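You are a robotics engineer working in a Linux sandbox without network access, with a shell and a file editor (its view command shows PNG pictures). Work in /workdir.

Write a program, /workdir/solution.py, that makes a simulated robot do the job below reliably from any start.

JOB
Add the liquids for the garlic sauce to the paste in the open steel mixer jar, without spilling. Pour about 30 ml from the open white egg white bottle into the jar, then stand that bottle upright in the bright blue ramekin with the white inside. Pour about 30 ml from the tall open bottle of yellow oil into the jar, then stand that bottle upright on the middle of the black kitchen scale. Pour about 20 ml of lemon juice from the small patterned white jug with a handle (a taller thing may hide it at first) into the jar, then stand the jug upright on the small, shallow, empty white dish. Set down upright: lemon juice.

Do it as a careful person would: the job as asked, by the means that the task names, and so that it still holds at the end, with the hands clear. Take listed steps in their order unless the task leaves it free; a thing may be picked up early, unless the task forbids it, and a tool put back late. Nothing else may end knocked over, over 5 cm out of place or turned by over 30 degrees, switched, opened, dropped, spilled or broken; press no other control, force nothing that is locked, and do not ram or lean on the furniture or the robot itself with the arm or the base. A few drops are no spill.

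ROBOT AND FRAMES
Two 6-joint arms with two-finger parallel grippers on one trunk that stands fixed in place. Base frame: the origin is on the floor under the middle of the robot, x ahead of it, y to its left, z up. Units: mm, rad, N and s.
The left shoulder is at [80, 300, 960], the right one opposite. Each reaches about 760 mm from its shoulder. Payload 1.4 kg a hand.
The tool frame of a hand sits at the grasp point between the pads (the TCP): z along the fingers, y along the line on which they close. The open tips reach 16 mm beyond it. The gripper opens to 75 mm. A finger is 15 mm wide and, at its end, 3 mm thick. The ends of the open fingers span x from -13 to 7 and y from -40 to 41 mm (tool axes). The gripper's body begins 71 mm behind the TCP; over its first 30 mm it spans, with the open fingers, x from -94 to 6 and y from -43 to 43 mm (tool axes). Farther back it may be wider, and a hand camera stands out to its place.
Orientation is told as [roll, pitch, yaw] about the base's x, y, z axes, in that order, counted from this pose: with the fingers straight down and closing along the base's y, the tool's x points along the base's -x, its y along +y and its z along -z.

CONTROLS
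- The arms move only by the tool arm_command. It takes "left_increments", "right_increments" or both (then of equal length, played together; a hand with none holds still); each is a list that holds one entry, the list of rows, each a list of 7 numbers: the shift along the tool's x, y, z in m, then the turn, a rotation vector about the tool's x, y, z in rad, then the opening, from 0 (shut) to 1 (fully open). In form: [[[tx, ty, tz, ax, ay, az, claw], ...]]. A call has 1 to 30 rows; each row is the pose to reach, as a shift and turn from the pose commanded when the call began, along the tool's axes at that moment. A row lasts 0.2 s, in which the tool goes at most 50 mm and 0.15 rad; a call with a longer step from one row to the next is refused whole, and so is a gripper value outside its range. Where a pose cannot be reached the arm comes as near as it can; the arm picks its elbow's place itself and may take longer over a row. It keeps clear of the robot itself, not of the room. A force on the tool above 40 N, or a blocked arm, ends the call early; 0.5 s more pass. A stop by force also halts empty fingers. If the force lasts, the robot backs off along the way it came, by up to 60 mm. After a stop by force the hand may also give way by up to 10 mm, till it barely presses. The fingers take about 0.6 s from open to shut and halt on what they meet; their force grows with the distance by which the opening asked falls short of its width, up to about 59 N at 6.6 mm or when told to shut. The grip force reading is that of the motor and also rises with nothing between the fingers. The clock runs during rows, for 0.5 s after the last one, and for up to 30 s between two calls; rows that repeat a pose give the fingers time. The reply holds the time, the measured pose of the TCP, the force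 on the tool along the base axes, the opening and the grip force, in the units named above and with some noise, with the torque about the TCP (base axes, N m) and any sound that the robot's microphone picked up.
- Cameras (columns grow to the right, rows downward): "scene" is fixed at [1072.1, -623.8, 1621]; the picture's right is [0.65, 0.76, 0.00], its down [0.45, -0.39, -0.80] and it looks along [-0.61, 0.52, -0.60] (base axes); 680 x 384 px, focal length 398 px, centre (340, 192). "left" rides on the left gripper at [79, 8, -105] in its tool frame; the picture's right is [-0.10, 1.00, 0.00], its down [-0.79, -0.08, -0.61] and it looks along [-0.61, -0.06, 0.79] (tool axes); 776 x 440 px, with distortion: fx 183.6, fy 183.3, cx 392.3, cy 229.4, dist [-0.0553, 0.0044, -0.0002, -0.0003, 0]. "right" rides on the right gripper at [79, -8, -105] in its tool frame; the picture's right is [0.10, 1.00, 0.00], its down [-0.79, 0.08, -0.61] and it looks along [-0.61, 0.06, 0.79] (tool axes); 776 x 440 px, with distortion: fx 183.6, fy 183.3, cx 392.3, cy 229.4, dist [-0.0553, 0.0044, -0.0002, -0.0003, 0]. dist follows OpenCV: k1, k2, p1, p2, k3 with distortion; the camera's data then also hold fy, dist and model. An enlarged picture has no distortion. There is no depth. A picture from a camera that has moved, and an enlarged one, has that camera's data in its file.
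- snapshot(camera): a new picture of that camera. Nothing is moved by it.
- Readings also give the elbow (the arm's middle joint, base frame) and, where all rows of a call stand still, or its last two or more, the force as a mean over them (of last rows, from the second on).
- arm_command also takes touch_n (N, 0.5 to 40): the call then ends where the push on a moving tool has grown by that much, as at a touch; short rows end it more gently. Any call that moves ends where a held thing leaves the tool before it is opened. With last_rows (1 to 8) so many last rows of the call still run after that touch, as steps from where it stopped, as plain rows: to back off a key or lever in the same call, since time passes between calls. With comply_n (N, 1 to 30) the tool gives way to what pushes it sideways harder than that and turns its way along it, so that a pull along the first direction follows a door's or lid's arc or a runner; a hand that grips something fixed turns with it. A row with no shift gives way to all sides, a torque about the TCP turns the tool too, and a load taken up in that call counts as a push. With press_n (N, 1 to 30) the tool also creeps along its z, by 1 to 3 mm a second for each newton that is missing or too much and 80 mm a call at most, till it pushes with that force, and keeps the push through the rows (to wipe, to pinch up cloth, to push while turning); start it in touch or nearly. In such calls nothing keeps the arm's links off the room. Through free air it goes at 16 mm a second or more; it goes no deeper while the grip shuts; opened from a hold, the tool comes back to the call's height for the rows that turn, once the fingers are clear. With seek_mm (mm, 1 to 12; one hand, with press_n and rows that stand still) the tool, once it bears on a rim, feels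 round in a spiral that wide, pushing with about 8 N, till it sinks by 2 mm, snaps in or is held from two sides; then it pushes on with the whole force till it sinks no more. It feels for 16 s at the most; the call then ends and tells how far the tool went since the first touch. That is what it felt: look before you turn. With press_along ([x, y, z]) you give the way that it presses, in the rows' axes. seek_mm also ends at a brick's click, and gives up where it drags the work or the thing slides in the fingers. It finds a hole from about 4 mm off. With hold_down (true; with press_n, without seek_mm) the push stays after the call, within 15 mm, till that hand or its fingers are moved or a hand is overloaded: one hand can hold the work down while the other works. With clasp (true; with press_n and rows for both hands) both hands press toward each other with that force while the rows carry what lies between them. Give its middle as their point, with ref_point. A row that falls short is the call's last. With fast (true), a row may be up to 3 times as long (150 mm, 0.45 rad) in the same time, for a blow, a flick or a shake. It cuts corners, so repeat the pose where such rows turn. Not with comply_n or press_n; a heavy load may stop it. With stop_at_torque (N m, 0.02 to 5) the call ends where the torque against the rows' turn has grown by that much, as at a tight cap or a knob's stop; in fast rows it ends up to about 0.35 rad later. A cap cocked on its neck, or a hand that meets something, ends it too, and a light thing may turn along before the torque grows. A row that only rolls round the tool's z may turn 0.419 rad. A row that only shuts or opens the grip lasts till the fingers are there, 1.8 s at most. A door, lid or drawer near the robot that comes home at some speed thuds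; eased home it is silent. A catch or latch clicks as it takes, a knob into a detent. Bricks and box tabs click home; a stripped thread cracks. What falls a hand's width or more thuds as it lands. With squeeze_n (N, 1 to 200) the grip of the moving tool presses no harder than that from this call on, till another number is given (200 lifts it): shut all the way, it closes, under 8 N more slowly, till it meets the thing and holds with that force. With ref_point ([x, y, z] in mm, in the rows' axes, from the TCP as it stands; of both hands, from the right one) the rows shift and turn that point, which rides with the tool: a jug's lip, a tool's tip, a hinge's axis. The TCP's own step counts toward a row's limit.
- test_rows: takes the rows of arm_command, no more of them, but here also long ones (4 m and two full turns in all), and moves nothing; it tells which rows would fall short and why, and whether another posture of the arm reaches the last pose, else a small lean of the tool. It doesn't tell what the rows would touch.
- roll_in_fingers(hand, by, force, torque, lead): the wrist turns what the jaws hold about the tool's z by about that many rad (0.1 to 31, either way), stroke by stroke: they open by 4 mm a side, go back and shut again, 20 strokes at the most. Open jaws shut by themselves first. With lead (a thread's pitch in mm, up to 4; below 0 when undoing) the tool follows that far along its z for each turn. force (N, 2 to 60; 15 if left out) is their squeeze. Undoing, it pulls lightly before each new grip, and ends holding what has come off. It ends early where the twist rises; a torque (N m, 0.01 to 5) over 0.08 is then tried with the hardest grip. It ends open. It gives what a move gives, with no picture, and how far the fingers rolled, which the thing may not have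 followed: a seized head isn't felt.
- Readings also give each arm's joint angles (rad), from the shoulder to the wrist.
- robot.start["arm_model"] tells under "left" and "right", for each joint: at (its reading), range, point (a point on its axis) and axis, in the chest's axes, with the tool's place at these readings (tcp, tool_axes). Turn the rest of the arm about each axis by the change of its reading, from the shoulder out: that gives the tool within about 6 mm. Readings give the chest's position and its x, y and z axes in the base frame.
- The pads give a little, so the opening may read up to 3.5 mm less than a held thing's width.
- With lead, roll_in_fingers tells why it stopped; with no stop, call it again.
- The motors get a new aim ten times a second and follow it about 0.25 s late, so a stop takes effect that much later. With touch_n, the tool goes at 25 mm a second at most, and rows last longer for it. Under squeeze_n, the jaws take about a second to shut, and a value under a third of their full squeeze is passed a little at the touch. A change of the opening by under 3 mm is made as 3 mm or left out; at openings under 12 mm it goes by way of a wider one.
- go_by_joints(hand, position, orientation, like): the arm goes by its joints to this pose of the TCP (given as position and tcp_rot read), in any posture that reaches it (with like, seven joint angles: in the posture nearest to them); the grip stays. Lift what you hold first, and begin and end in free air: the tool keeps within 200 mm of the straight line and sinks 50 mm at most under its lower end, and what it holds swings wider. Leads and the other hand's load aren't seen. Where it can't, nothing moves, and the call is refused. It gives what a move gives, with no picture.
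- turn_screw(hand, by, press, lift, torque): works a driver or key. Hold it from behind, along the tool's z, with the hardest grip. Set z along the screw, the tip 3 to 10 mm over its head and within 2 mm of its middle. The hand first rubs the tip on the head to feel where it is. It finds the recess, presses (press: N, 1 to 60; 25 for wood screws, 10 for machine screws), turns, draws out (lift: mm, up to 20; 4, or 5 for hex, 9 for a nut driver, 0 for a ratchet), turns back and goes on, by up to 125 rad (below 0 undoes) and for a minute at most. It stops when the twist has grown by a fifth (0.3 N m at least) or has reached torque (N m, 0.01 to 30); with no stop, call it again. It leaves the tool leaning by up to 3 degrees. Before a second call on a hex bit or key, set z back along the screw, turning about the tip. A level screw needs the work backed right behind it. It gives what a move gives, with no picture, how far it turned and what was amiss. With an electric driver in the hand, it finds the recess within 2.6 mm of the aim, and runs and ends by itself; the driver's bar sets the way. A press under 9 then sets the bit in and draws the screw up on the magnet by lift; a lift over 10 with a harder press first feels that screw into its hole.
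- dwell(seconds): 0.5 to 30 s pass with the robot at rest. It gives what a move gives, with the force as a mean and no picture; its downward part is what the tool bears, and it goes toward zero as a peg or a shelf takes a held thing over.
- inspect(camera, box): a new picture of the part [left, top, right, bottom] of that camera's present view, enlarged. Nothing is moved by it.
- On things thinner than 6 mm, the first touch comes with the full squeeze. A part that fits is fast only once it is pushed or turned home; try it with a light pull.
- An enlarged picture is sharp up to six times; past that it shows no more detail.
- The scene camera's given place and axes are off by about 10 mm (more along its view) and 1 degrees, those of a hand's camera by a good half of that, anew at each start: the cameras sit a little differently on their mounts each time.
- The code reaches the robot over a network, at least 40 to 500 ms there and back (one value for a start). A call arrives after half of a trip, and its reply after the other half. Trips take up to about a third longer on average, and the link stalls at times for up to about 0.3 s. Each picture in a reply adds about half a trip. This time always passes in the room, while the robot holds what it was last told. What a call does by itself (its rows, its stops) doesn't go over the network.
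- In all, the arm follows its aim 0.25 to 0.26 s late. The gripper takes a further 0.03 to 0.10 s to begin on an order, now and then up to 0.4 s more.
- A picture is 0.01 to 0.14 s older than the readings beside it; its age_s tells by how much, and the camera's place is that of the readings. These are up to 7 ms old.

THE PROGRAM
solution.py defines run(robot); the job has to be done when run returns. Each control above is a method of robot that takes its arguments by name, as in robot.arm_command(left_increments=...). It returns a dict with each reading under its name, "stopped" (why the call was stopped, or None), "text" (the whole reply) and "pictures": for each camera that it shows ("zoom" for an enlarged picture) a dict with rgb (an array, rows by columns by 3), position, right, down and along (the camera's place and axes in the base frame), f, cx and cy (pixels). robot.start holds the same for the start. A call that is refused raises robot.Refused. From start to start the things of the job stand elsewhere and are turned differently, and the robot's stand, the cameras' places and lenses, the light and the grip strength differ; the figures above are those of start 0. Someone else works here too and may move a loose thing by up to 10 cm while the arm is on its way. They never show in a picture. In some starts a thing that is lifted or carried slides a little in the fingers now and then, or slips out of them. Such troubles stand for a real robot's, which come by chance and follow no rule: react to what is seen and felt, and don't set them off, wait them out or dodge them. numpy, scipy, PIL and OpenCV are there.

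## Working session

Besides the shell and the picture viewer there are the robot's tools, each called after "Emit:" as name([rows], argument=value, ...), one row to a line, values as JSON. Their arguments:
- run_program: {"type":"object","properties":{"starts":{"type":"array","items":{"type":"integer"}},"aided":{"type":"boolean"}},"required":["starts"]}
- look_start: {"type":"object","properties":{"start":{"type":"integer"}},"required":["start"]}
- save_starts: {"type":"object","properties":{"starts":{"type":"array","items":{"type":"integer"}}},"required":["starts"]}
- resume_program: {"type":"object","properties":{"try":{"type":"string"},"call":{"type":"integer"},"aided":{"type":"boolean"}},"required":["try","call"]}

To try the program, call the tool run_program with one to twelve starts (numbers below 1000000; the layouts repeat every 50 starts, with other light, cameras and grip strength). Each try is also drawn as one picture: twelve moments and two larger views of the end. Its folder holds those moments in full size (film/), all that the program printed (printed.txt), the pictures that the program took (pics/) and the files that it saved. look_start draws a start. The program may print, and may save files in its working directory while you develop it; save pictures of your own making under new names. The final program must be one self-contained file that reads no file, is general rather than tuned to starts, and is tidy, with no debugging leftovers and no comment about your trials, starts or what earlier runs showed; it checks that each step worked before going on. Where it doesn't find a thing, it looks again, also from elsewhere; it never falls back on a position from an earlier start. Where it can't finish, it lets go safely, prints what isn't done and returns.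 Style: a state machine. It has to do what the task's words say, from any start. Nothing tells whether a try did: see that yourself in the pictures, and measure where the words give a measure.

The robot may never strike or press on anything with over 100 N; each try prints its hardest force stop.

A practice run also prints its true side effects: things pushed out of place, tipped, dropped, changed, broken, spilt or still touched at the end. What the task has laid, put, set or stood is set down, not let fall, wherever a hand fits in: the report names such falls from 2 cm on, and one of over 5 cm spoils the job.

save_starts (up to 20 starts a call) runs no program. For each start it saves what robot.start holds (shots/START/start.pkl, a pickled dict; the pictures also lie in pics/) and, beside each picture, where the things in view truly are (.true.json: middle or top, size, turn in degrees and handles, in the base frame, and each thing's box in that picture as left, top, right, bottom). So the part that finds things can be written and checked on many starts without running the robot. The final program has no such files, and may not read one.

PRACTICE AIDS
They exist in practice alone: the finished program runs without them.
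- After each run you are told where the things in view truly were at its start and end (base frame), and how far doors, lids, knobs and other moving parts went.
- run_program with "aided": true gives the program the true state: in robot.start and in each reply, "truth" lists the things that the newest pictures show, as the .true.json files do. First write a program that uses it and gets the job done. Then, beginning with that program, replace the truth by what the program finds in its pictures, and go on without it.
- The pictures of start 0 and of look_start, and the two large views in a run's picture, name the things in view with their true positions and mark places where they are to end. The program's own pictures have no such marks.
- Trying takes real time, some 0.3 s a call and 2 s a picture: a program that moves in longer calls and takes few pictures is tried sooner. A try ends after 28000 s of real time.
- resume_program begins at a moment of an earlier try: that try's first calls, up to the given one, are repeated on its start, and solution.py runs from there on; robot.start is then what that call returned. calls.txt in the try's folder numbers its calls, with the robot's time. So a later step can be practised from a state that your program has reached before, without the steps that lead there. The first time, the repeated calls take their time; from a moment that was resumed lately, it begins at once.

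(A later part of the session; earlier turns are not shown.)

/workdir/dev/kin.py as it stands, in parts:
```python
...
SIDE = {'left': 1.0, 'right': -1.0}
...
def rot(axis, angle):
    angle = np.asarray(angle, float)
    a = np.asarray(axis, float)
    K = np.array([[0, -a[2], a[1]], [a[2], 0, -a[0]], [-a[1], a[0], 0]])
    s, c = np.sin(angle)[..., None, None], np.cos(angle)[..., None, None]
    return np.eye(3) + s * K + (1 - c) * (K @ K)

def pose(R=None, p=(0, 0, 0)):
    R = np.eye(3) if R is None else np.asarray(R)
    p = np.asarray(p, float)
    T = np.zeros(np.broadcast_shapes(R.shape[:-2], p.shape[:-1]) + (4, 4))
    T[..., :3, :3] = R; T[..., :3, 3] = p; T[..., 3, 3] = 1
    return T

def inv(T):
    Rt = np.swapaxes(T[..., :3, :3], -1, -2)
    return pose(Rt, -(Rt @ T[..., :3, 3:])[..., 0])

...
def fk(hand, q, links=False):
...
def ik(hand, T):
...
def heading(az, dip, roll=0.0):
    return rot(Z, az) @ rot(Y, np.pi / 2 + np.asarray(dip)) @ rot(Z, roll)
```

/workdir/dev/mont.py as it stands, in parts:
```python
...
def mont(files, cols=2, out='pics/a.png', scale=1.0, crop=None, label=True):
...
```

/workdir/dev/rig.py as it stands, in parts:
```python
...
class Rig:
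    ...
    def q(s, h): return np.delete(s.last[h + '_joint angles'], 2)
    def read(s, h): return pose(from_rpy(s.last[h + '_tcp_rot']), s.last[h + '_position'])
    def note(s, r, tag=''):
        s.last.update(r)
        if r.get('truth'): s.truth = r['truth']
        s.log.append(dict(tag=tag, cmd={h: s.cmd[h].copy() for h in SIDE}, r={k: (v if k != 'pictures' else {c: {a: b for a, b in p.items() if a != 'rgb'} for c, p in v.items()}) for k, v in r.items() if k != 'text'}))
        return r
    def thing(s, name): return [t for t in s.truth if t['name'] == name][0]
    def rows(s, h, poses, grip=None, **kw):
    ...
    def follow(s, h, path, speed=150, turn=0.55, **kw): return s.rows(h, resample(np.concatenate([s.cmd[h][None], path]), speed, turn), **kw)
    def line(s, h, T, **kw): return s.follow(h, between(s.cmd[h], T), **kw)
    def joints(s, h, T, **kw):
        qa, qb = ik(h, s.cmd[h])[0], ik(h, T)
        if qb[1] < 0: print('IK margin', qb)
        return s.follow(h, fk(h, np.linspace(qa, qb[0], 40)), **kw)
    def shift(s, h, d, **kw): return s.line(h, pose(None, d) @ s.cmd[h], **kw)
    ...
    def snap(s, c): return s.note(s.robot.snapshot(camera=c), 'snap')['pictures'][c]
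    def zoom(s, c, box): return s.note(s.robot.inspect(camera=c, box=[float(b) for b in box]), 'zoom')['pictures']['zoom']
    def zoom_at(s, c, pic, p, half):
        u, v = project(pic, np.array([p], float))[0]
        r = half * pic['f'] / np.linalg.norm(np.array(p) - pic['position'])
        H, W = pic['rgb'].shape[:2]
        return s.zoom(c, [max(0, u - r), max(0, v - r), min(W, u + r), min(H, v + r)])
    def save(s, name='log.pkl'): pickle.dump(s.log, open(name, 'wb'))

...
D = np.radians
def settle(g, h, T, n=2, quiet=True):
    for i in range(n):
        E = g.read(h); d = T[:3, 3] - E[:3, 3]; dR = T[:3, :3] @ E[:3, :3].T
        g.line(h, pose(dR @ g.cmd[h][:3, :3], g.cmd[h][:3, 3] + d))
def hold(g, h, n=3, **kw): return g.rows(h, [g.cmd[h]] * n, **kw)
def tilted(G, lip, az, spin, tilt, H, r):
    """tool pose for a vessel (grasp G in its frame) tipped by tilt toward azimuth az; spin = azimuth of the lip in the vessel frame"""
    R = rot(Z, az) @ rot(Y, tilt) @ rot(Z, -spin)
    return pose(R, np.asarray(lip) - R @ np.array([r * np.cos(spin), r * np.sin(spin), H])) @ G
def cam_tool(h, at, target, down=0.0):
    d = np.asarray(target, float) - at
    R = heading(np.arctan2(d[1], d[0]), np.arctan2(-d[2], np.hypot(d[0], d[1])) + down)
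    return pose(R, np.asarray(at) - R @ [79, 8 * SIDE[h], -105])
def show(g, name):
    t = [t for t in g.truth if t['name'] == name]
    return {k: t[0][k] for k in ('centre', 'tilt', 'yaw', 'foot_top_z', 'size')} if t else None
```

Emit:
resume_program(try="runs/006_start0", call=22, aided=true)

```text
start 0: the program ran to its end; ended at 63 s after 27 calls; force stops 0; side effects: oil bottle tipped; oil bottle is still touched; jar is still touched; picture: runs/007_start0/film.png
truly, at the start (base frame, mm): egg white bottle middle [506.0, 76.0, 969.0], turned -94.0 degrees; steel mixer jar middle [654.0, -20.0, 986.0], turned -180.0 degrees; ramekin middle [509.0, 238.0, 923.0], turned 171.0 degrees; oil bottle middle [620.0, -162.0, 1009.0], turned 151.0 degrees; kitchen scale pan top [598.0, -350.0, 918.0], turned -90.0 degrees; lemon juice jug middle [730.0, -225.0, 940.0], turned -90.0 degrees; dip dish middle [494.0, -175.0, 913.0], turned -171.0 degrees; kitchen scale tare button middle [494.0, -405.0, 919.0], slid to -0.0 (shut 0.0, open 2.0); kitchen scale middle [580.0, -350.0, 909.0], turned -90.0 degrees; egg white bottle cap middle [550.0, 350.0, 908.0], turned -90.0 degrees; lid clip middle [510.0, 591.0, 918.0], turned to 0.0 degrees (shut 0.0, open 95.0); top drawer middle [689.0, -58.0, 779.0], slid to 0.0 (shut 0.0, open 475.0); lid clip middle [636.0, 534.0, 918.0], turned to 0.0 degrees (shut 0.0, open 95.0); salt pot middle [750.0, -515.0, 920.0], turned -90.0 degrees; domed lid middle [590.0, 600.0, 950.0], turned -90.0 degrees; small feed cap middle [590.0, 600.0, 1004.0], turned -90.0 degrees
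truly, at the end (base frame, mm): egg white bottle middle [506.0, 76.0, 969.0], turned -94.0 degrees; steel mixer jar middle [654.0, -20.0, 986.0], turned 180.0 degrees; ramekin middle [509.0, 238.0, 923.0], turned 171.0 degrees; oil bottle middle [671.0, -154.0, 1103.0], turned 156.0 degrees; kitchen scale pan top [598.0, -350.0, 918.0], turned -90.0 degrees; lemon juice jug middle [730.0, -225.0, 940.0], turned -90.0 degrees; dip dish middle [494.0, -175.0, 913.0], turned -171.0 degrees; kitchen scale middle [580.0, -350.0, 909.0], turned -90.0 degrees; floral mug middle [911.0, -305.0, 940.0], turned -70.0 degrees; overload reset button middle [795.0, 89.0, 1032.0], slid to -0.0 (shut 0.0, open 3.0); speed dial middle [762.0, 103.0, 970.0], turned to 0.0 degrees (shut 0.0, open 120.0); blue dot plastic beaker middle [1011.0, -185.0, 1041.0], turned -90.0 degrees; kitchen scale tare button middle [494.0, -405.0, 919.0], slid to -0.0 (shut 0.0, open 2.0); wire drying rack middle [992.0, -268.0, 949.0], turned -120.0 degrees; floral mug middle [987.0, -228.0, 940.0], turned 160.0 degrees; drive coupler middle [850.0, 150.0, 1075.0], turned to -0.0 degrees (shut 0.0, open 360.0)
truly, parts that move: kitchen scale tare button slides from 0 (shut) to 2 (open) mm: -0 at the start, -0 to -0 on the way, -0 at the end; lid clip turns from 0 (shut) to 95 (open) degrees: 0 at the start, 0 to 0 on the way, 0 at the end; top drawer slides from 0 (shut) to 475 (open) mm: 0 at the start, 0 to 0 on the way, 0 at the end; lid clip turns from 0 (shut) to 95 (open) degrees: 0 at the start, 0 to 0 on the way, 0 at the end; lid clip turns from 0 (shut) to 95 (open) degrees: 0 at the start, 0 to 0 on the way, 0 at the end; speed dial turns from 0 (shut) to 120 (open) degrees: 0 at the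 start, 0 to 0 on the way, 0 at the end; overload reset button slides from 0 (shut) to 3 (open) mm: -0 at the start, -0 to -0 on the way, -0 at the end; second drawer slides from 0 (shut) to 475 (open) mm: 0 at the start, 0 to 0 on the way, 0 at the end
(array([ 0.414,  0.289,  1.107,  0.448,  1.336, -0.065]), np.float64(0.6167844189423096))
59.4 59.1 [-2.6, 0.2, 0.4]
{'centre': [607.0, -346.0, 1071.0], 'tilt': 6, 'yaw': 130.0, 'foot_top_z': [958.0, 1184.0], 'size': [62.0, 62.0, 218.0]}
[(array([0.069, 0.499, 1.149, 0.272, 1.636, 0.024]), np.float64(0.6588486634696042)), (array([ 0.241,  0.54 ,  1.2  ,  0.158,  1.972, -0.419]), np.float64(0.7096206513831188)), (array([ 0.41 ,  0.657,  1.138,  0.001,  2.273, -0.926]), np.float64(0.6481506715346546)), (array([ 0.47 ,  0.722,  1.168, -0.32 ,  2.389, -1.571]), np.float64(0.4882036732051038)), (array([ 0.474,  0.73 ,  1.167, -0.414,  2.387, -1.798]), np.float64(0.260681794075742))]
{'centre': [673.0, -152.0, 1103.0], 'tilt': 65, 'yaw': 158.0, 'foot_top_z': [1017.0, 1189.0], 'size': [62.0, 62.0, 218.0]}
70 51.4 70.05 {'centre': [669.0, -140.0, 1110.0], 'tilt': 70, 'yaw': 162.0, 'foot_top_z': [1031.0, 1188.0], 'size': [62.0, 62.0, 218.0]} [ 665.057  -45.747 1147.448    1.   ]
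74 53.5 73.46 {'centre': [671.0, -140.0, 1116.0], 'tilt': 73, 'yaw': 166.0, 'foot_top_z': [1043.0, 1189.0], 'size': [62.0, 62.0, 218.0]} [ 666.183  -44.484 1147.942    1.   ]
78 55.6 77.53 {'centre': [672.0, -140.0, 1115.0], 'tilt': 77, 'yaw': 170.0, 'foot_top_z': [1049.0, 1182.0], 'size': [62.0, 62.0, 218.0]} [ 666.734  -44.176 1140.782    1.   ]
80 57.2 79.83 {'centre': [672.0, -141.0, 1118.0], 'tilt': 80, 'yaw': 172.0, 'foot_top_z': [1056.0, 1180.0], 'size': [62.0, 62.0, 218.0]} [ 666.73   -44.76  1139.834    1.   ]
82 58.7 81.9 {'centre': [672.0, -141.0, 1118.0], 'tilt': 82, 'yaw': 174.0, 'foot_top_z': [1059.0, 1177.0], 'size': [62.0, 62.0, 218.0]} [ 667.612  -46.152 1136.666    1.   ]
84 60.3 83.48 {'centre': [673.0, -141.0, 1120.0], 'tilt': 83, 'yaw': 176.0, 'foot_top_z': [1064.0, 1176.0], 'size': [62.0, 62.0, 218.0]} [ 667.568  -45.194 1135.594    1.   ]
```

```bash
cd /workdir; ls runs/007*/pics | grep png | tr '\n' ' '; python3 dev/mont.py 007 1-60 3 0.66
```

```text
028_scene.png 029_zoom.png 042_left.png 043_right.png 045_zoom.png 048_zoom.png 050_zoom.png 052_zoom.png 055_zoom.png 057_zoom.png 058_zoom.png 
```

View /workdir/pics/a.png

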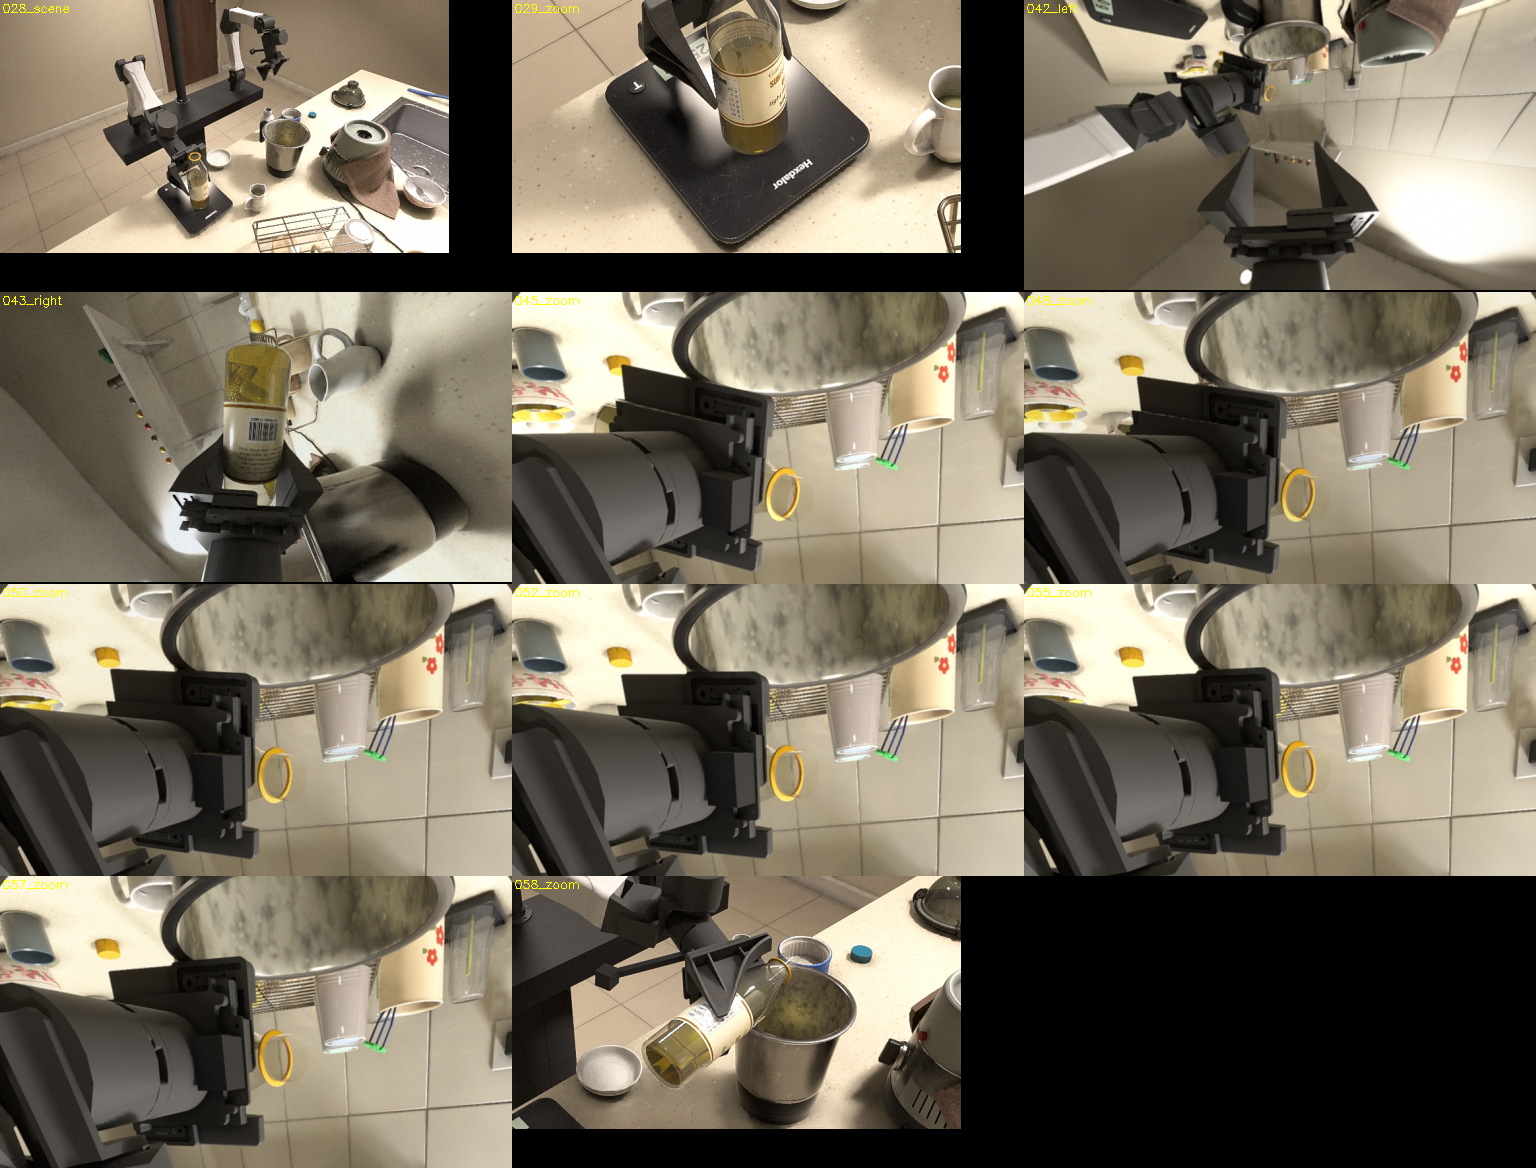

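```bash
cd /workdir; cat runs/007*/calls.txt | sed -n 20,40p; cat > solution.py <<'EOF'
import sys, os, time; sys.path.insert(0, '/workdir/dev')
from rig import *
def run(robot):
    g = Rig(robot); sc = g.snap('scene')
    oil = np.array(g.thing('oil bottle')['centre']); jar=np.array([670,-20,1071.])
    h='right'
    G0=g.read(h)
    g.line(h,G0@pose(None,[0,0,-60])); g.shift(h,[0,0,80])
    g.zoom('scene',[235,250,355,360])
    g.shift(h,[0,0,-80])
    L=cam_tool('left',np.array([560,200,1190.]),[670,-40,1130],D(0)); print(ik('left',L))
    g.joints('left',L)
    GB=pose(heading(D(0),D(20)),[0,0,85]); G=pose(None,[oil[0],oil[1],918])@GB
    settle(g,h,G,2)
    r=hold(g,h,6,grip=0.0); print(r['right_gripper_width'],r['right_finger_force'], r['right_ft_force'])
    g.shift(h,[0,0,80]); print(show(g,'oil bottle'))
    lip=[665,-45,1150]
    T=lambda t: tilted(GB,np.array(lip)+[0,-(max(0,70-t))*3,max(0,85-t)*1.5],D(90),D(90),D(t),218,13)
    g.line(h,T(0)); settle(g,h,T(0),1)
    dp=g.cmd[h][:3,3]-g.read(h)[:3,3]; dR=g.cmd[h][:3,:3]@g.read(h)[:3,:3].T
    C=lambda t: pose(dR@T(t)[:3,:3],T(t)[:3,3]+dp)
    g.follow(h,[C(t) for t in np.linspace(0,78,20)],turn=0.3); settle(g,h,T(78),1)
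    dp=g.cmd[h][:3,3]-T(78)[:3,3]; dR=g.cmd[h][:3,:3]@T(78)[:3,:3].T
    pl=g.snap('left'); print(show(g,'oil bottle')); g.snap('right')
    for t in (82,84,86,88,90,92):
        g.line(h,C(t),turn=0.1)
        B=g.read(h)@inv(GB)
        g.zoom_at('left',pl,[665,-45,1120],70); print(t,g.last['t'],np.degrees(np.arccos(B[2,2])).round(2),show(g,'oil bottle'),(B@[0,13,218,1]))
        g.zoom_at('scene',sc,[665,-100,1130],100)
    g.line(h,C(78))
    g.save()
EOF
```

```text
20 26.7 s arm_command
21 27.7 s arm_command
22 29.7 s arm_command
23 29.8 s snapshot
24 29.9 s inspect
25 33.9 s arm_command
26 34.9 s arm_command
27 35.9 s arm_command
28 37.9 s arm_command
29 39.7 s arm_command
30 41.7 s arm_command
31 42.7 s arm_command
32 47.9 s arm_command
33 48.9 s arm_command
34 49.0 s snapshot
35 49.1 s snapshot
36 51.4 s arm_command
37 51.5 s inspect
38 53.5 s arm_command
39 53.6 s inspect
40 55.6 s arm_command
```

Emit:
resume_program(try="runs/006_start0", call=22, aided=true)

```text
start 0: the program ran to its end; ended at 69 s after 35 calls; force stops 0; side effects: oil bottle tipped; oil bottle is still touched; picture: runs/008_start0/film.png
truly, at the start (base frame, mm): egg white bottle middle [506.0, 76.0, 969.0], turned -94.0 degrees; steel mixer jar middle [654.0, -20.0, 986.0], turned -180.0 degrees; ramekin middle [509.0, 238.0, 923.0], turned 171.0 degrees; oil bottle middle [620.0, -162.0, 1009.0], turned 151.0 degrees; kitchen scale pan top [598.0, -350.0, 918.0], turned -90.0 degrees; lemon juice jug middle [730.0, -225.0, 940.0], turned -90.0 degrees; dip dish middle [494.0, -175.0, 913.0], turned -171.0 degrees; kitchen scale tare button middle [494.0, -405.0, 919.0], slid to -0.0 (shut 0.0, open 2.0); kitchen scale middle [580.0, -350.0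, 909.0], turned -90.0 degrees; egg white bottle cap middle [550.0, 350.0, 908.0], turned -90.0 degrees; lid clip middle [510.0, 591.0, 918.0], turned to 0.0 degrees (shut 0.0, open 95.0); top drawer middle [689.0, -58.0, 779.0], slid to 0.0 (shut 0.0, open 475.0); lid clip middle [636.0, 534.0, 918.0], turned to 0.0 degrees (shut 0.0, open 95.0); salt pot middle [750.0, -515.0, 920.0], turned -90.0 degrees; domed lid middle [590.0, 600.0, 950.0], turned -90.0 degrees; small feed cap middle [590.0, 600.0, 1004.0], turned -90.0 degrees
truly, at the end (base frame, mm): egg white bottle middle [506.0, 76.0, 969.0], turned -94.0 degrees; steel mixer jar middle [654.0, -20.0, 986.0], turned 180.0 degrees; ramekin middle [509.0, 238.0, 923.0], turned 171.0 degrees; oil bottle middle [675.0, -139.0, 1122.0], turned 172.0 degrees; kitchen scale pan top [598.0, -350.0, 918.0], turned -90.0 degrees; lemon juice jug middle [730.0, -225.0, 940.0], turned -90.0 degrees; dip dish middle [494.0, -175.0, 913.0], turned -171.0 degrees; overload reset button middle [795.0, 89.0, 1032.0], slid to -0.0 (shut 0.0, open 3.0); kitchen scale middle [580.0, -350.0, 909.0], turned -90.0 degrees; speed dial middle [762.0, 103.0, 970.0], turned to 0.0 degrees (shut 0.0, open 120.0); floral mug middle [911.0, -305.0, 940.0], turned -70.0 degrees; drive coupler middle [850.0, 150.0, 1075.0], turned to -0.0 degrees (shut 0.0, open 360.0); blue dot plastic beaker middle [1011.0, -185.0, 1041.0], turned -90.0 degrees; wire drying rack middle [992.0, -268.0, 949.0], turned -120.0 degrees; kitchen scale tare button middle [494.0, -405.0, 919.0], slid to -0.0 (shut 0.0, open 2.0); mixer grinder middle [850.0, 150.0, 998.0], turned -90.0 degrees
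truly, parts that move: kitchen scale tare button slides from 0 (shut) to 2 (open) mm: -0 at the start, -0 to -0 on the way, -0 at the end; lid clip turns from 0 (shut) to 95 (open) degrees: 0 at the start, 0 to 0 on the way, 0 at the end; top drawer slides from 0 (shut) to 475 (open) mm: 0 at the start, 0 to 0 on the way, 0 at the end; lid clip turns from 0 (shut) to 95 (open) degrees: 0 at the start, 0 to 0 on the way, 0 at the end; lid clip turns from 0 (shut) to 95 (open) degrees: 0 at the start, 0 to 0 on the way, 0 at the end; speed dial turns from 0 (shut) to 120 (open) degrees: 0 at the start, 0 to 0 on the way, 0 at the end; drive coupler turns from 0 (shut) to 360 (open) degrees: -0 at the start, -0 to -0 on the way, -0 at the end; overload reset button slides from 0 (shut) to 3 (open) mm: -0 at the start, -0 to -0 on the way, -0 at the end
(array([ 0.153,  0.791,  0.24 ,  0.931,  0.619, -0.325]), np.float64(-0.5816955989875143))
IK margin (array([ 0.153,  0.791,  0.24 ,  0.931,  0.619, -0.325]), np.float64(-0.5816955989875143))
59.6 59.0 [-1.6, -0.9, 0.5]
{'centre': [608.0, -348.0, 1067.0], 'tilt': 7, 'yaw': 132.0, 'foot_top_z': [954.0, 1179.0], 'size': [62.0, 62.0, 218.0]}
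{'centre': [677.0, -138.0, 1117.0], 'tilt': 78, 'yaw': 173.0, 'foot_top_z': [1051.0, 1182.0], 'size': [62.0, 62.0, 218.0]}
82 58.4 82.75 {'centre': [677.0, -139.0, 1121.0], 'tilt': 82, 'yaw': 176.0, 'foot_top_z': [1062.0, 1180.0], 'size': [62.0, 62.0, 218.0]} [ 669.649  -43.023 1138.191    1.   ]
84 60.1 84.9 {'centre': [677.0, -139.0, 1122.0], 'tilt': 84, 'yaw': 178.0, 'foot_top_z': [1067.0, 1177.0], 'size': [62.0, 62.0, 218.0]} [ 669.176  -43.571 1135.88     1.   ]
86 61.7 86.81 {'centre': [677.0, -139.0, 1124.0], 'tilt': 86, 'yaw': -180.0, 'foot_top_z': [1072.0, 1175.0], 'size': [62.0, 62.0, 218.0]} [ 669.25   -43.583 1134.62     1.   ]
88 63.4 89.02 {'centre': [677.0, -139.0, 1126.0], 'tilt': 88, 'yaw': -178.0, 'foot_top_z': [1078.0, 1174.0], 'size': [62.0, 62.0, 218.0]} [ 669.168  -43.997 1133.482    1.   ]
90 65.1 90.98 {'centre': [677.0, -139.0, 1129.0], 'tilt': 90, 'yaw': -176.0, 'foot_top_z': [1085.0, 1173.0], 'size': [62.0, 62.0, 218.0]} [ 668.956  -44.441 1133.237    1.   ]
92 66.8 92.71 {'centre': [678.0, -138.0, 1133.0], 'tilt': 92, 'yaw': -174.0, 'foot_top_z': [1086.0, 1180.0], 'size': [62.0, 62.0, 218.0]} [ 668.786  -44.561 1134.54     1.   ]
```

```bash
cd /workdir; ls runs/008*/pics | grep png | tr '\n' ' '; python3 dev/mont.py 008 29-80 3 0.66
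```

```text
029_scene.png 032_zoom.png 047_left.png 048_right.png 050_zoom.png 051_zoom.png 054_zoom.png 055_zoom.png 057_zoom.png 058_zoom.png 060_zoom.png 061_zoom.png 064_zoom.png 065_zoom.png 067_zoom.png 068_zoom.png 
```

View /workdir/pics/a.png

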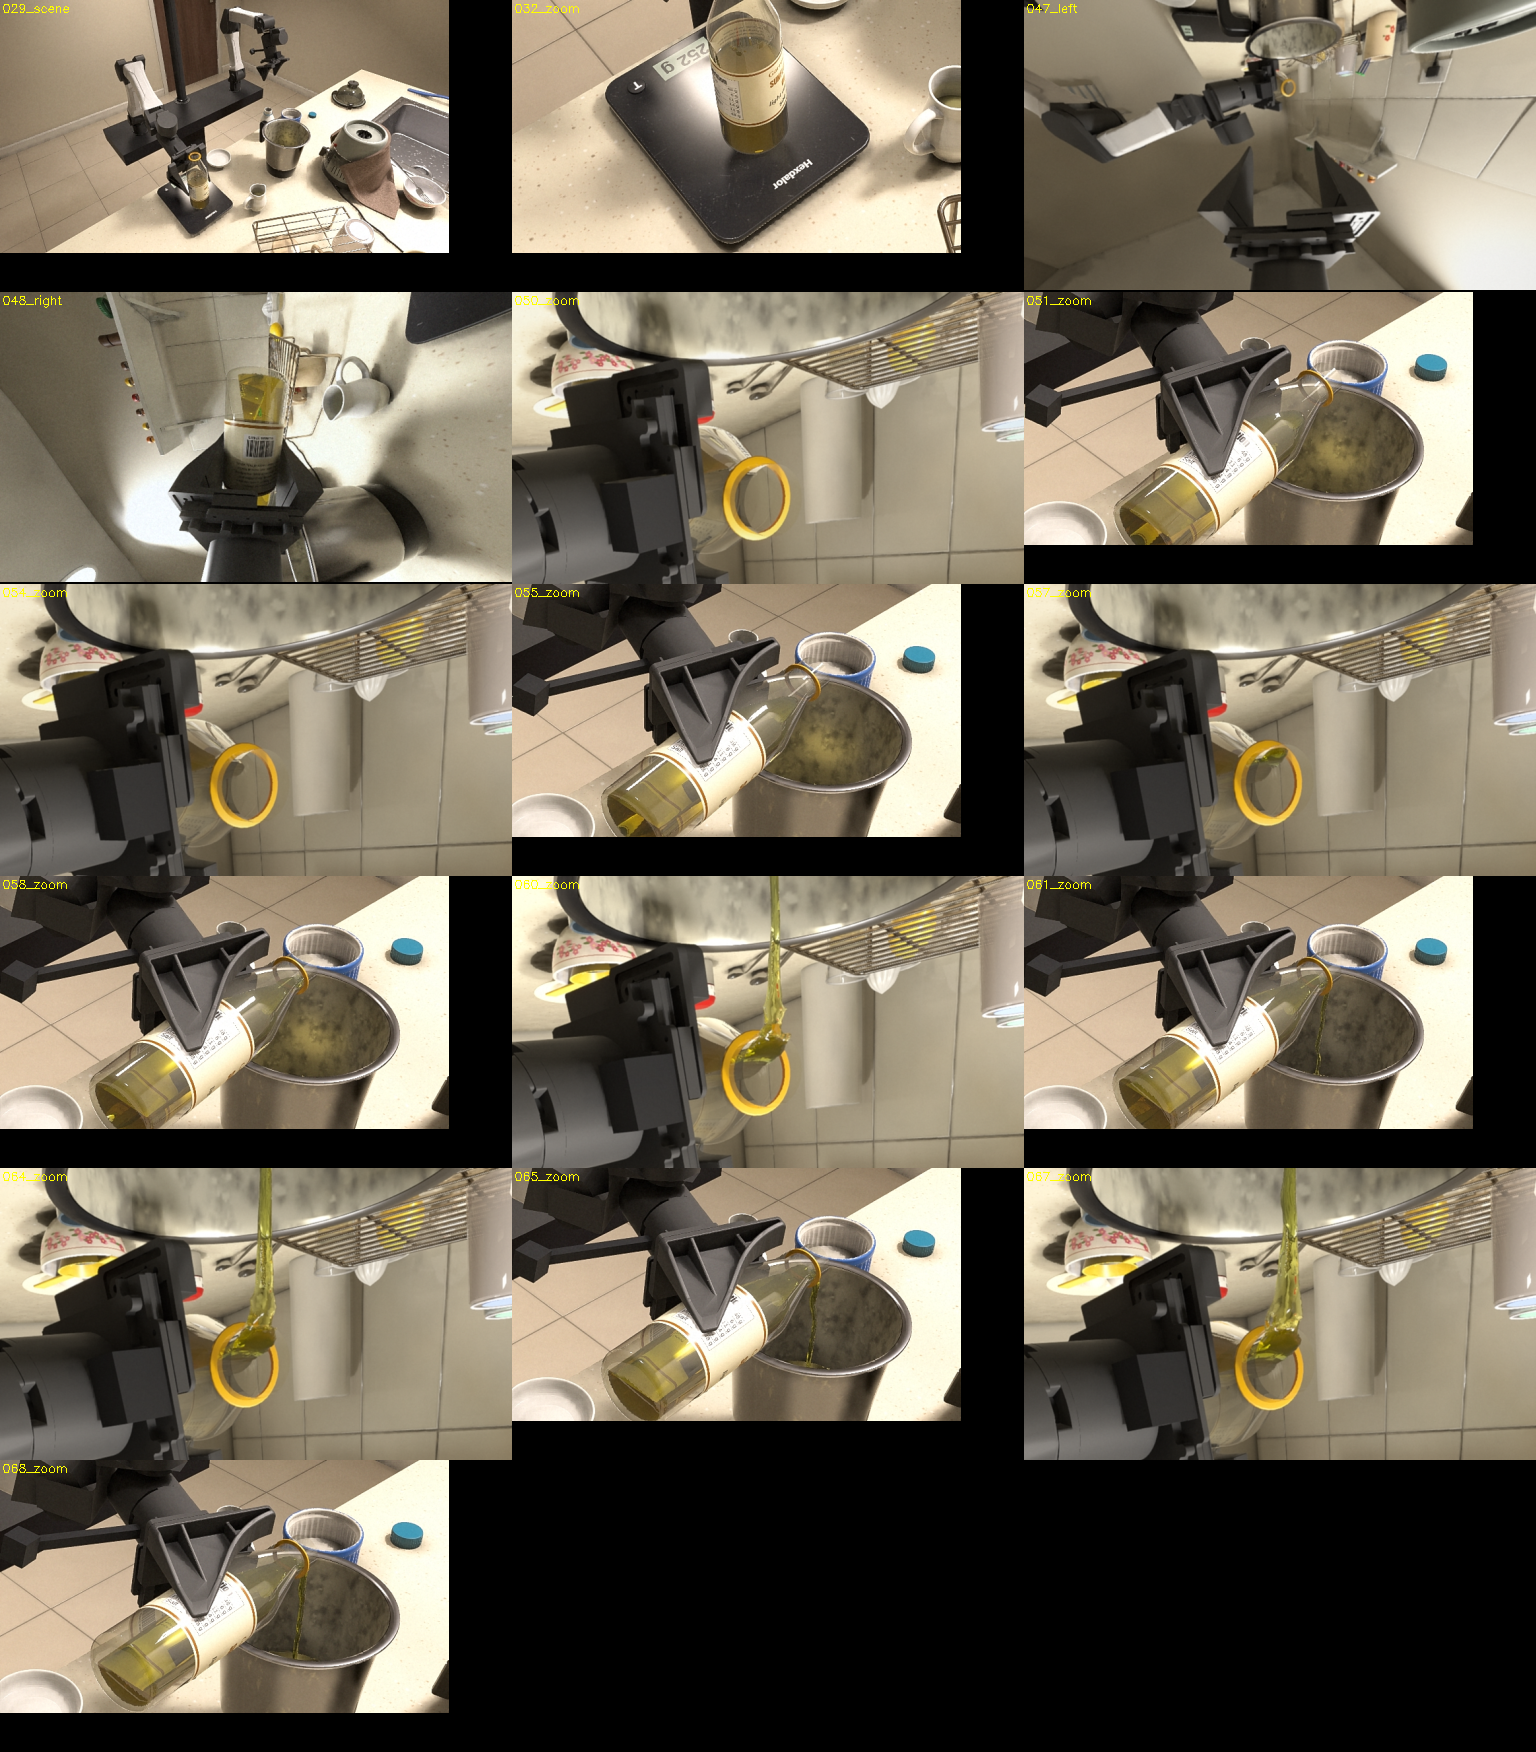

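```bash
cd /workdir; cat >> dev/rig.py <<'EOF'

def restore(g, run):
    import glob
    log = pickle.load(open(glob.glob(f'/workdir/runs/{run}*')[0] + '/log.pkl', 'rb'))
    for e in log:
        if e['r'].get('t') == g.robot.start['t']:
            g.cmd = {h: e['cmd'][h].copy() for h in SIDE}; return
    print('no such moment')
def bias(g, h, T):
    dp = g.cmd[h][:3, 3] - T[:3, 3]; dR = g.cmd[h][:3, :3] @ T[:3, :3].T
    return lambda A: pose(dR @ A[:3, :3], A[:3, 3] + dp)
def goto(g, h, T, n=1, **kw):
    g.line(h, bias(g, h, g.read(h))(T), **kw); settle(g, h, T, n)
def put(g, h, GB, at, yaw=0.0, back=70, up=80):
    S = pose(rot(Z, yaw), at) @ GB
    goto(g, h, pose(None, [0, 0, 25]) @ S)
    g.line(h, pose(None, [0, 0, 2]) @ S, speed=40); hold(g, h, 6, grip=1.0)
    g.line(h, g.cmd[h] @ pose(None, [0, 0, -back]))
    if up: g.shift(h, [0, 0, up])
def pick(g, h, GB, at, yaw=0.0, back=90, up=70):
    G = pose(rot(Z, yaw), at) @ GB
    goto(g, h, G @ pose(None, [0, 0, -back])); goto(g, h, G, 2)
    r = hold(g, h, 6, grip=0.0); print('grip', r[h + '_gripper_width'], r[h + '_finger_force'])
    g.shift(h, [0, 0, up])
EOF
sed -n 36,46p runs/008*/calls.txt; cat > solution.py <<'EOF'
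import sys, os, time; sys.path.insert(0, '/workdir/dev')
from rig import *
def run(robot):
    g = Rig(robot); restore(g,'008'); h='right'; pl=g.snap('left')
    GB=pose(heading(D(0),D(20)),[0,0,85]); lip=[665,-45,1160]
    T=lambda t: tilted(GB,np.array(lip)+[0,-(max(0,70-t))*3,max(0,85-t)*1.5],D(90),D(90),D(t),218,13)
    goto(g,h,T(84),turn=0.1); b=bias(g,h,T(84)); C=lambda t: b(T(t))
    def look():
        g.zoom_at('left',pl,[665,-45,1115],60)
    def tilt():
        B=g.read(h)@inv(GB); return np.degrees(np.arccos(B[2,2])).round(2)
    look()
    for t in (86,87,88):
        g.line(h,C(t),turn=0.1); print(t,g.last['t'],tilt()); look()
    for k in range(10):
        g.note(robot.dwell(seconds=0.5 if k<6 else 2)); look(); print(g.last['t'],tilt())
    g.line(h,C(89),turn=0.1); print(g.last['t'],tilt()); look()
    for k in range(8):
        g.note(robot.dwell(seconds=0.5 if k<4 else 2)); look(); print(g.last['t'],tilt())
    g.line(h,C(78)); look()
    g.follow(h,[C(t) for t in np.linspace(78,0,20)],turn=0.4)
    put(g,h,GB,[615,-350,918])
    g.zoom('scene',[235,250,355,360])
    g.save()
EOF
```

```text
36 56.1 s arm_command
37 56.2 s snapshot
38 56.3 s snapshot
39 58.4 s arm_command
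40 58.5 s inspect
41 58.6 s inspect
42 60.1 s arm_command
43 60.1 s inspect
44 60.3 s inspect
45 61.7 s arm_command
46 61.8 s inspect
```

Emit:
resume_program(try="runs/008_start0", call=36, aided=true)

```text
start 0: the program ran to its end; ended at 116 s after 58 calls; force stops 0; side effects: none; picture: runs/009_start0/film.png
truly, at the start (base frame, mm): egg white bottle middle [506.0, 76.0, 969.0], turned -94.0 degrees; steel mixer jar middle [654.0, -20.0, 986.0], turned -180.0 degrees; ramekin middle [509.0, 238.0, 923.0], turned 171.0 degrees; oil bottle middle [620.0, -162.0, 1009.0], turned 151.0 degrees; kitchen scale pan top [598.0, -350.0, 918.0], turned -90.0 degrees; lemon juice jug middle [730.0, -225.0, 940.0], turned -90.0 degrees; dip dish middle [494.0, -175.0, 913.0], turned -171.0 degrees; kitchen scale tare button middle [494.0, -405.0, 919.0], slid to -0.0 (shut 0.0, open 2.0); kitchen scale middle [580.0, -350.0, 909.0], turned -90.0 degrees; egg white bottle cap middle [550.0, 350.0, 908.0], turned -90.0 degrees; lid clip middle [510.0, 591.0, 918.0], turned to 0.0 degrees (shut 0.0, open 95.0); top drawer middle [689.0, -58.0, 779.0], slid to 0.0 (shut 0.0, open 475.0); lid clip middle [636.0, 534.0, 918.0], turned to 0.0 degrees (shut 0.0, open 95.0); salt pot middle [750.0, -515.0, 920.0], turned -90.0 degrees; domed lid middle [590.0, 600.0, 950.0], turned -90.0 degrees; small feed cap middle [590.0, 600.0, 1004.0], turned -90.0 degrees
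truly, at the end (base frame, mm): egg white bottle middle [506.0, 76.0, 969.0], turned -94.0 degrees; steel mixer jar middle [654.0, -20.0, 986.0], turned -180.0 degrees; ramekin middle [509.0, 238.0, 923.0], turned 171.0 degrees; oil bottle middle [610.0, -338.0, 1027.0], turned 135.0 degrees; kitchen scale pan top [598.0, -350.0, 918.0], turned -90.0 degrees; lemon juice jug middle [730.0, -225.0, 940.0], turned -90.0 degrees; dip dish middle [494.0, -175.0, 913.0], turned -171.0 degrees; kitchen scale middle [580.0, -350.0, 909.0], turned -90.0 degrees; kitchen scale tare button middle [494.0, -405.0, 919.0], slid to -0.0 (shut 0.0, open 2.0); salt pot middle [750.0, -515.0, 920.0], turned -90.0 degrees; speed dial middle [762.0, 103.0, 970.0], turned to 0.0 degrees (shut 0.0, open 120.0); drive coupler middle [850.0, 150.0, 1075.0], turned to -0.0 degrees (shut 0.0, open 360.0); mixer grinder middle [850.0, 150.0, 998.0], turned -90.0 degrees; floral mug middle [911.0, -305.0, 940.0], turned -70.0 degrees; yellow egg separator middle [770.0, -662.0, 944.0], turned -115.0 degrees; egg white bottle cap middle [550.0, 350.0, 908.0], turned -90.0 degrees
truly, parts that move: kitchen scale tare button slides from 0 (shut) to 2 (open) mm: -0 at the start, -0 to -0 on the way, -0 at the end; lid clip turns from 0 (shut) to 95 (open) degrees: 0 at the start, 0 to 0 on the way, 0 at the end; top drawer slides from 0 (shut) to 475 (open) mm: 0 at the start, 0 to 0 on the way, 0 at the end; lid clip turns from 0 (shut) to 95 (open) degrees: 0 at the start, 0 to 0 on the way, 0 at the end; lid clip turns from 0 (shut) to 95 (open) degrees: 0 at the start, 0 to 0 on the way, 0 at the end; speed dial turns from 0 (shut) to 120 (open) degrees: 0 at the start, 0 to 0 on the way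, 0 at the end; drive coupler turns from 0 (shut) to 360 (open) degrees: -0 at the start, -0 to -0 on the way, -0 at the end
no such moment
86 60.9 86.24
87 62.0 86.94
88 63.2 87.67
64.4 87.67
65.6 87.67
66.8 87.67
68.0 87.67
69.3 87.67
70.5 87.67
73.2 87.57
75.9 87.64
78.7 87.64
81.4 87.64
82.5 88.58
83.7 88.58
85.0 88.58
86.2 88.58
87.4 88.53
90.1 88.52
92.9 88.52
95.6 88.5
98.3 88.5
```

```bash
cd /workdir; ls runs/009*/pics | grep png | tr '\n' ' '; python3 - <<'EOF'
import sys,glob,cv2; sys.path.insert(0,'dev')
from mont import mont
f=sorted(glob.glob('runs/009*/pics/*zoom.png'))
ims=[cv2.imread(x)[:, 330:480] for x in f[:-1]]
ims.append(cv2.imread(f[-1])[:, 190:340])
mont(ims,13,scale=0.8)
EOF
```

```text
048_left.png 051_zoom.png 054_zoom.png 056_zoom.png 058_zoom.png 060_zoom.png 062_zoom.png 065_zoom.png 067_zoom.png 069_zoom.png 071_zoom.png 074_zoom.png 076_zoom.png 079_zoom.png 081_zoom.png 083_zoom.png 086_zoom.png 088_zoom.png 090_zoom.png 092_zoom.png 095_zoom.png 097_zoom.png 100_zoom.png 102_zoom.png 104_zoom.png 114_zoom.png 
```

View /workdir/pics/a.png

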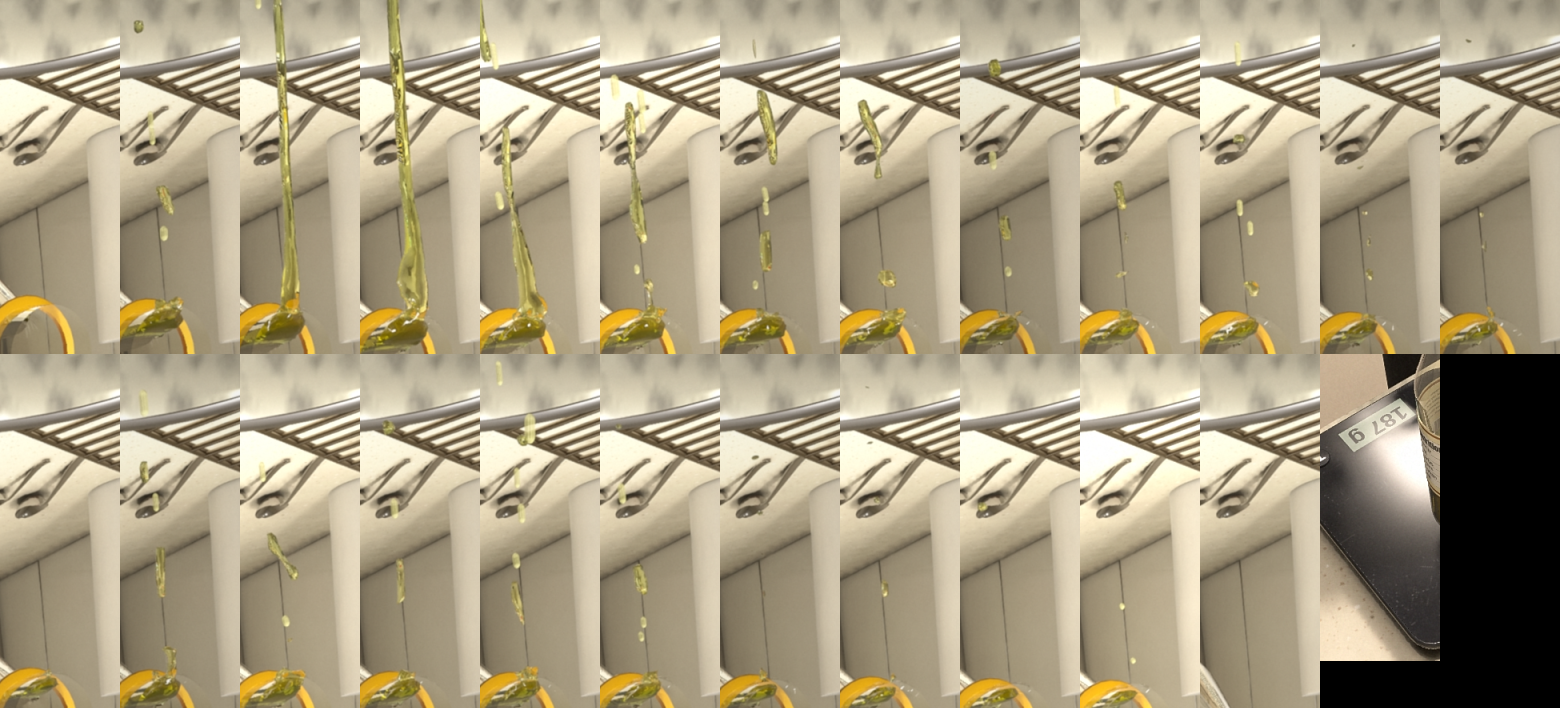

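```bash
cd /workdir; cat >> dev/rig.py <<'EOF'

def sweep(g, h, dq, offs, rows=3):
    """visit joint offsets offs*dq round the present command; gives rows of (direction, read - commanded joints, force, torque)"""
    q0 = ik(h, g.cmd[h])[0]; out = []; prev = 0
    for o in offs:
        path = fk(h, q0 + np.outer(np.r_[np.linspace(prev, o, rows + 1)[1:], o], dq))
        r = g.rows(h, path)
        out.append(np.r_[np.sign(o - prev), np.degrees(g.q(h) - q0 - o * np.array(dq)), r[h + '_ft_force'], r[h + '_torque']]); prev = o
    return np.array(out)
EOF
cat > solution.py <<'EOF'
import sys, os, time; sys.path.insert(0, '/workdir/dev')
from rig import *
def run(robot):
    g = Rig(robot); h='right'; g.snap('scene')
    oil = np.array(g.thing('oil bottle')['centre'])
    GB=pose(heading(D(0),D(20)),[0,0,85]); G=pose(None,[oil[0],oil[1],918])@GB
    P=pose(None,[-40,0,120])@G
    def weigh(tag):
        g.line(h,P); 
        A=sweep(g,h,D([0,0,0,1,0,0]),[2,1,0,-1,-2,-1,0,1,2,1,0,-1,-2,-1,0,1,2,0])
        B=sweep(g,h,D([0,1,1,1,0,0]),[1,0,-1,0,1,0,-1,0,1,0])
        print(tag); print(A[:,4]); print(A[1:17,4].mean(), A[1:17,7:].mean(0)); print(B[:,2:5].T, B[1:9,2:5].mean(0), B[1:9,7:].mean(0))
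    g.line(h,g.cmd[h]@pose(None,[0,0,-80])); g.shift(h,[0,0,180])
    P0=P; P=pose(None,[-120,0,0])@P0; weigh('empty')
    g.shift(h,[0,0,-80]); pick(g,h,GB,[oil[0],oil[1],918])
    weigh('252')
    g.joints(h,g.cmd[h]@pose(rot(Z,0.6),[-30,20,60])); weigh('252 again')
    g.save()
EOF
```

```text
(no output)
```

Emit:
resume_program(try="runs/006_start0", call=22, aided=true)

```text
start 0: the program ran to its end; ended at 173 s after 99 calls; force stops 0; side effects: oil bottle is still touched; picture: runs/010_start0/film.png
truly, at the start (base frame, mm): egg white bottle middle [506.0, 76.0, 969.0], turned -94.0 degrees; steel mixer jar middle [654.0, -20.0, 986.0], turned -180.0 degrees; ramekin middle [509.0, 238.0, 923.0], turned 171.0 degrees; oil bottle middle [620.0, -162.0, 1009.0], turned 151.0 degrees; kitchen scale pan top [598.0, -350.0, 918.0], turned -90.0 degrees; lemon juice jug middle [730.0, -225.0, 940.0], turned -90.0 degrees; dip dish middle [494.0, -175.0, 913.0], turned -171.0 degrees; kitchen scale tare button middle [494.0, -405.0, 919.0], slid to -0.0 (shut 0.0, open 2.0); kitchen scale middle [580.0, -350.0, 909.0], turned -90.0 degrees; egg white bottle cap middle [550.0, 350.0, 908.0], turned -90.0 degrees; lid clip middle [510.0, 591.0, 918.0], turned to 0.0 degrees (shut 0.0, open 95.0); top drawer middle [689.0, -58.0, 779.0], slid to 0.0 (shut 0.0, open 475.0); lid clip middle [636.0, 534.0, 918.0], turned to 0.0 degrees (shut 0.0, open 95.0); salt pot middle [750.0, -515.0, 920.0], turned -90.0 degrees; domed lid middle [590.0, 600.0, 950.0], turned -90.0 degrees; small feed cap middle [590.0, 600.0, 1004.0], turned -90.0 degrees
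truly, at the end (base frame, mm): egg white bottle middle [506.0, 76.0, 969.0], turned -94.0 degrees; steel mixer jar middle [654.0, -20.0, 986.0], turned -180.0 degrees; ramekin middle [509.0, 238.0, 923.0], turned 171.0 degrees; oil bottle middle [447.0, -348.0, 1118.0], turned 130.0 degrees; kitchen scale pan top [598.0, -350.0, 918.0], turned -90.0 degrees; lemon juice jug middle [730.0, -225.0, 940.0], turned -90.0 degrees; dip dish middle [494.0, -175.0, 913.0], turned -171.0 degrees; kitchen scale tare button middle [494.0, -405.0, 919.0], slid to -0.0 (shut 0.0, open 2.0); kitchen scale middle [580.0, -350.0, 909.0], turned -90.0 degrees; egg white bottle cap middle [550.0, 350.0, 908.0], turned -90.0 degrees; lid clip middle [510.0, 591.0, 918.0], turned to 0.0 degrees (shut 0.0, open 95.0); salt pot middle [750.0, -515.0, 920.0], turned -90.0 degrees; small feed cap middle [590.0, 600.0, 1004.0], turned -90.0 degrees; lid clip middle [636.0, 534.0, 918.0], turned to 0.0 degrees (shut 0.0, open 95.0); domed lid middle [590.0, 600.0, 950.0], turned -90.0 degrees
truly, parts that move: kitchen scale tare button slides from 0 (shut) to 2 (open) mm: -0 at the start, -0 to -0 on the way, -0 at the end; lid clip turns from 0 (shut) to 95 (open) degrees: 0 at the start, 0 to 0 on the way, 0 at the end; top drawer slides from 0 (shut) to 475 (open) mm: 0 at the start, 0 to 0 on the way, 0 at the end; lid clip turns from 0 (shut) to 95 (open) degrees: 0 at the start, 0 to 0 on the way, 0 at the end; lid clip turns from 0 (shut) to 95 (open) degrees: 0 at the start, 0 to 0 on the way, 0 at the end
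empty
[-1.724 -1.755 -1.213 -0.958 -0.932 -1.932 -1.213 -1.526 -1.838 -1.125 -1.328 -0.844 -0.76  -1.417 -1.729 -1.812 -1.552 -0.411]
-1.3708820769039134 [-0.031  0.675 -0.5    0.01  -0.002 -0.024]
[[-0.414  0.3    0.383 -0.273 -0.414  0.586  0.326 -0.101 -0.414  0.414]
 [ 0.238  1.123  1.206  0.493  0.409  1.238  1.092  0.493  0.123  0.894]
 [-1.64  -1.156 -1.13  -1.729 -1.927 -0.927 -0.729 -1.213 -1.411 -0.812]] [ 0.049  0.772 -1.278] [-0.012  0.613 -0.738 -0.016 -0.003 -0.011]
grip 59.4 59.0
252
[0.167 1.339 1.881 1.964 2.047 1.047 0.677 0.881 1.141 1.74  1.938 2.136 2.047 0.99  0.391 0.766 0.855 2.167]
1.3649913948457548 [ 0.806  0.369 -2.737 -0.007 -0.037 -0.011]
[[0.216 1.216 1.185 0.185 0.216 1.216 1.185 0.185 0.216 1.216]
 [1.04  1.81  2.123 1.295 1.212 1.81  1.836 1.008 1.212 1.925]
 [0.766 1.766 1.448 1.079 0.766 1.766 1.849 1.079 0.881 1.881]] [0.701 1.538 1.329] [ 0.25  -0.238 -2.713 -0.024 -0.02  -0.019]
252 again
[0.74  1.74  2.282 1.448 2.276 1.276 0.964 1.339 0.454 1.568 1.938 2.136 2.047 1.276 0.677 1.167 1.256 2.053]
1.4903259125306096 [ 1.156 -0.144 -2.394 -0.004 -0.027 -0.001]
[[0.388 1.331 1.128 0.128 0.216 1.331 1.185 0.3   0.216 1.216]
 [0.524 1.409 1.894 1.123 0.81  1.696 1.836 1.008 1.04  1.696]
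 [1.454 1.938 2.136 1.079 1.053 1.938 1.964 1.136 1.053 1.651]] [0.729 1.352 1.537] [-0.15   0.237 -3.537 -0.02  -0.051 -0.01 ]
```

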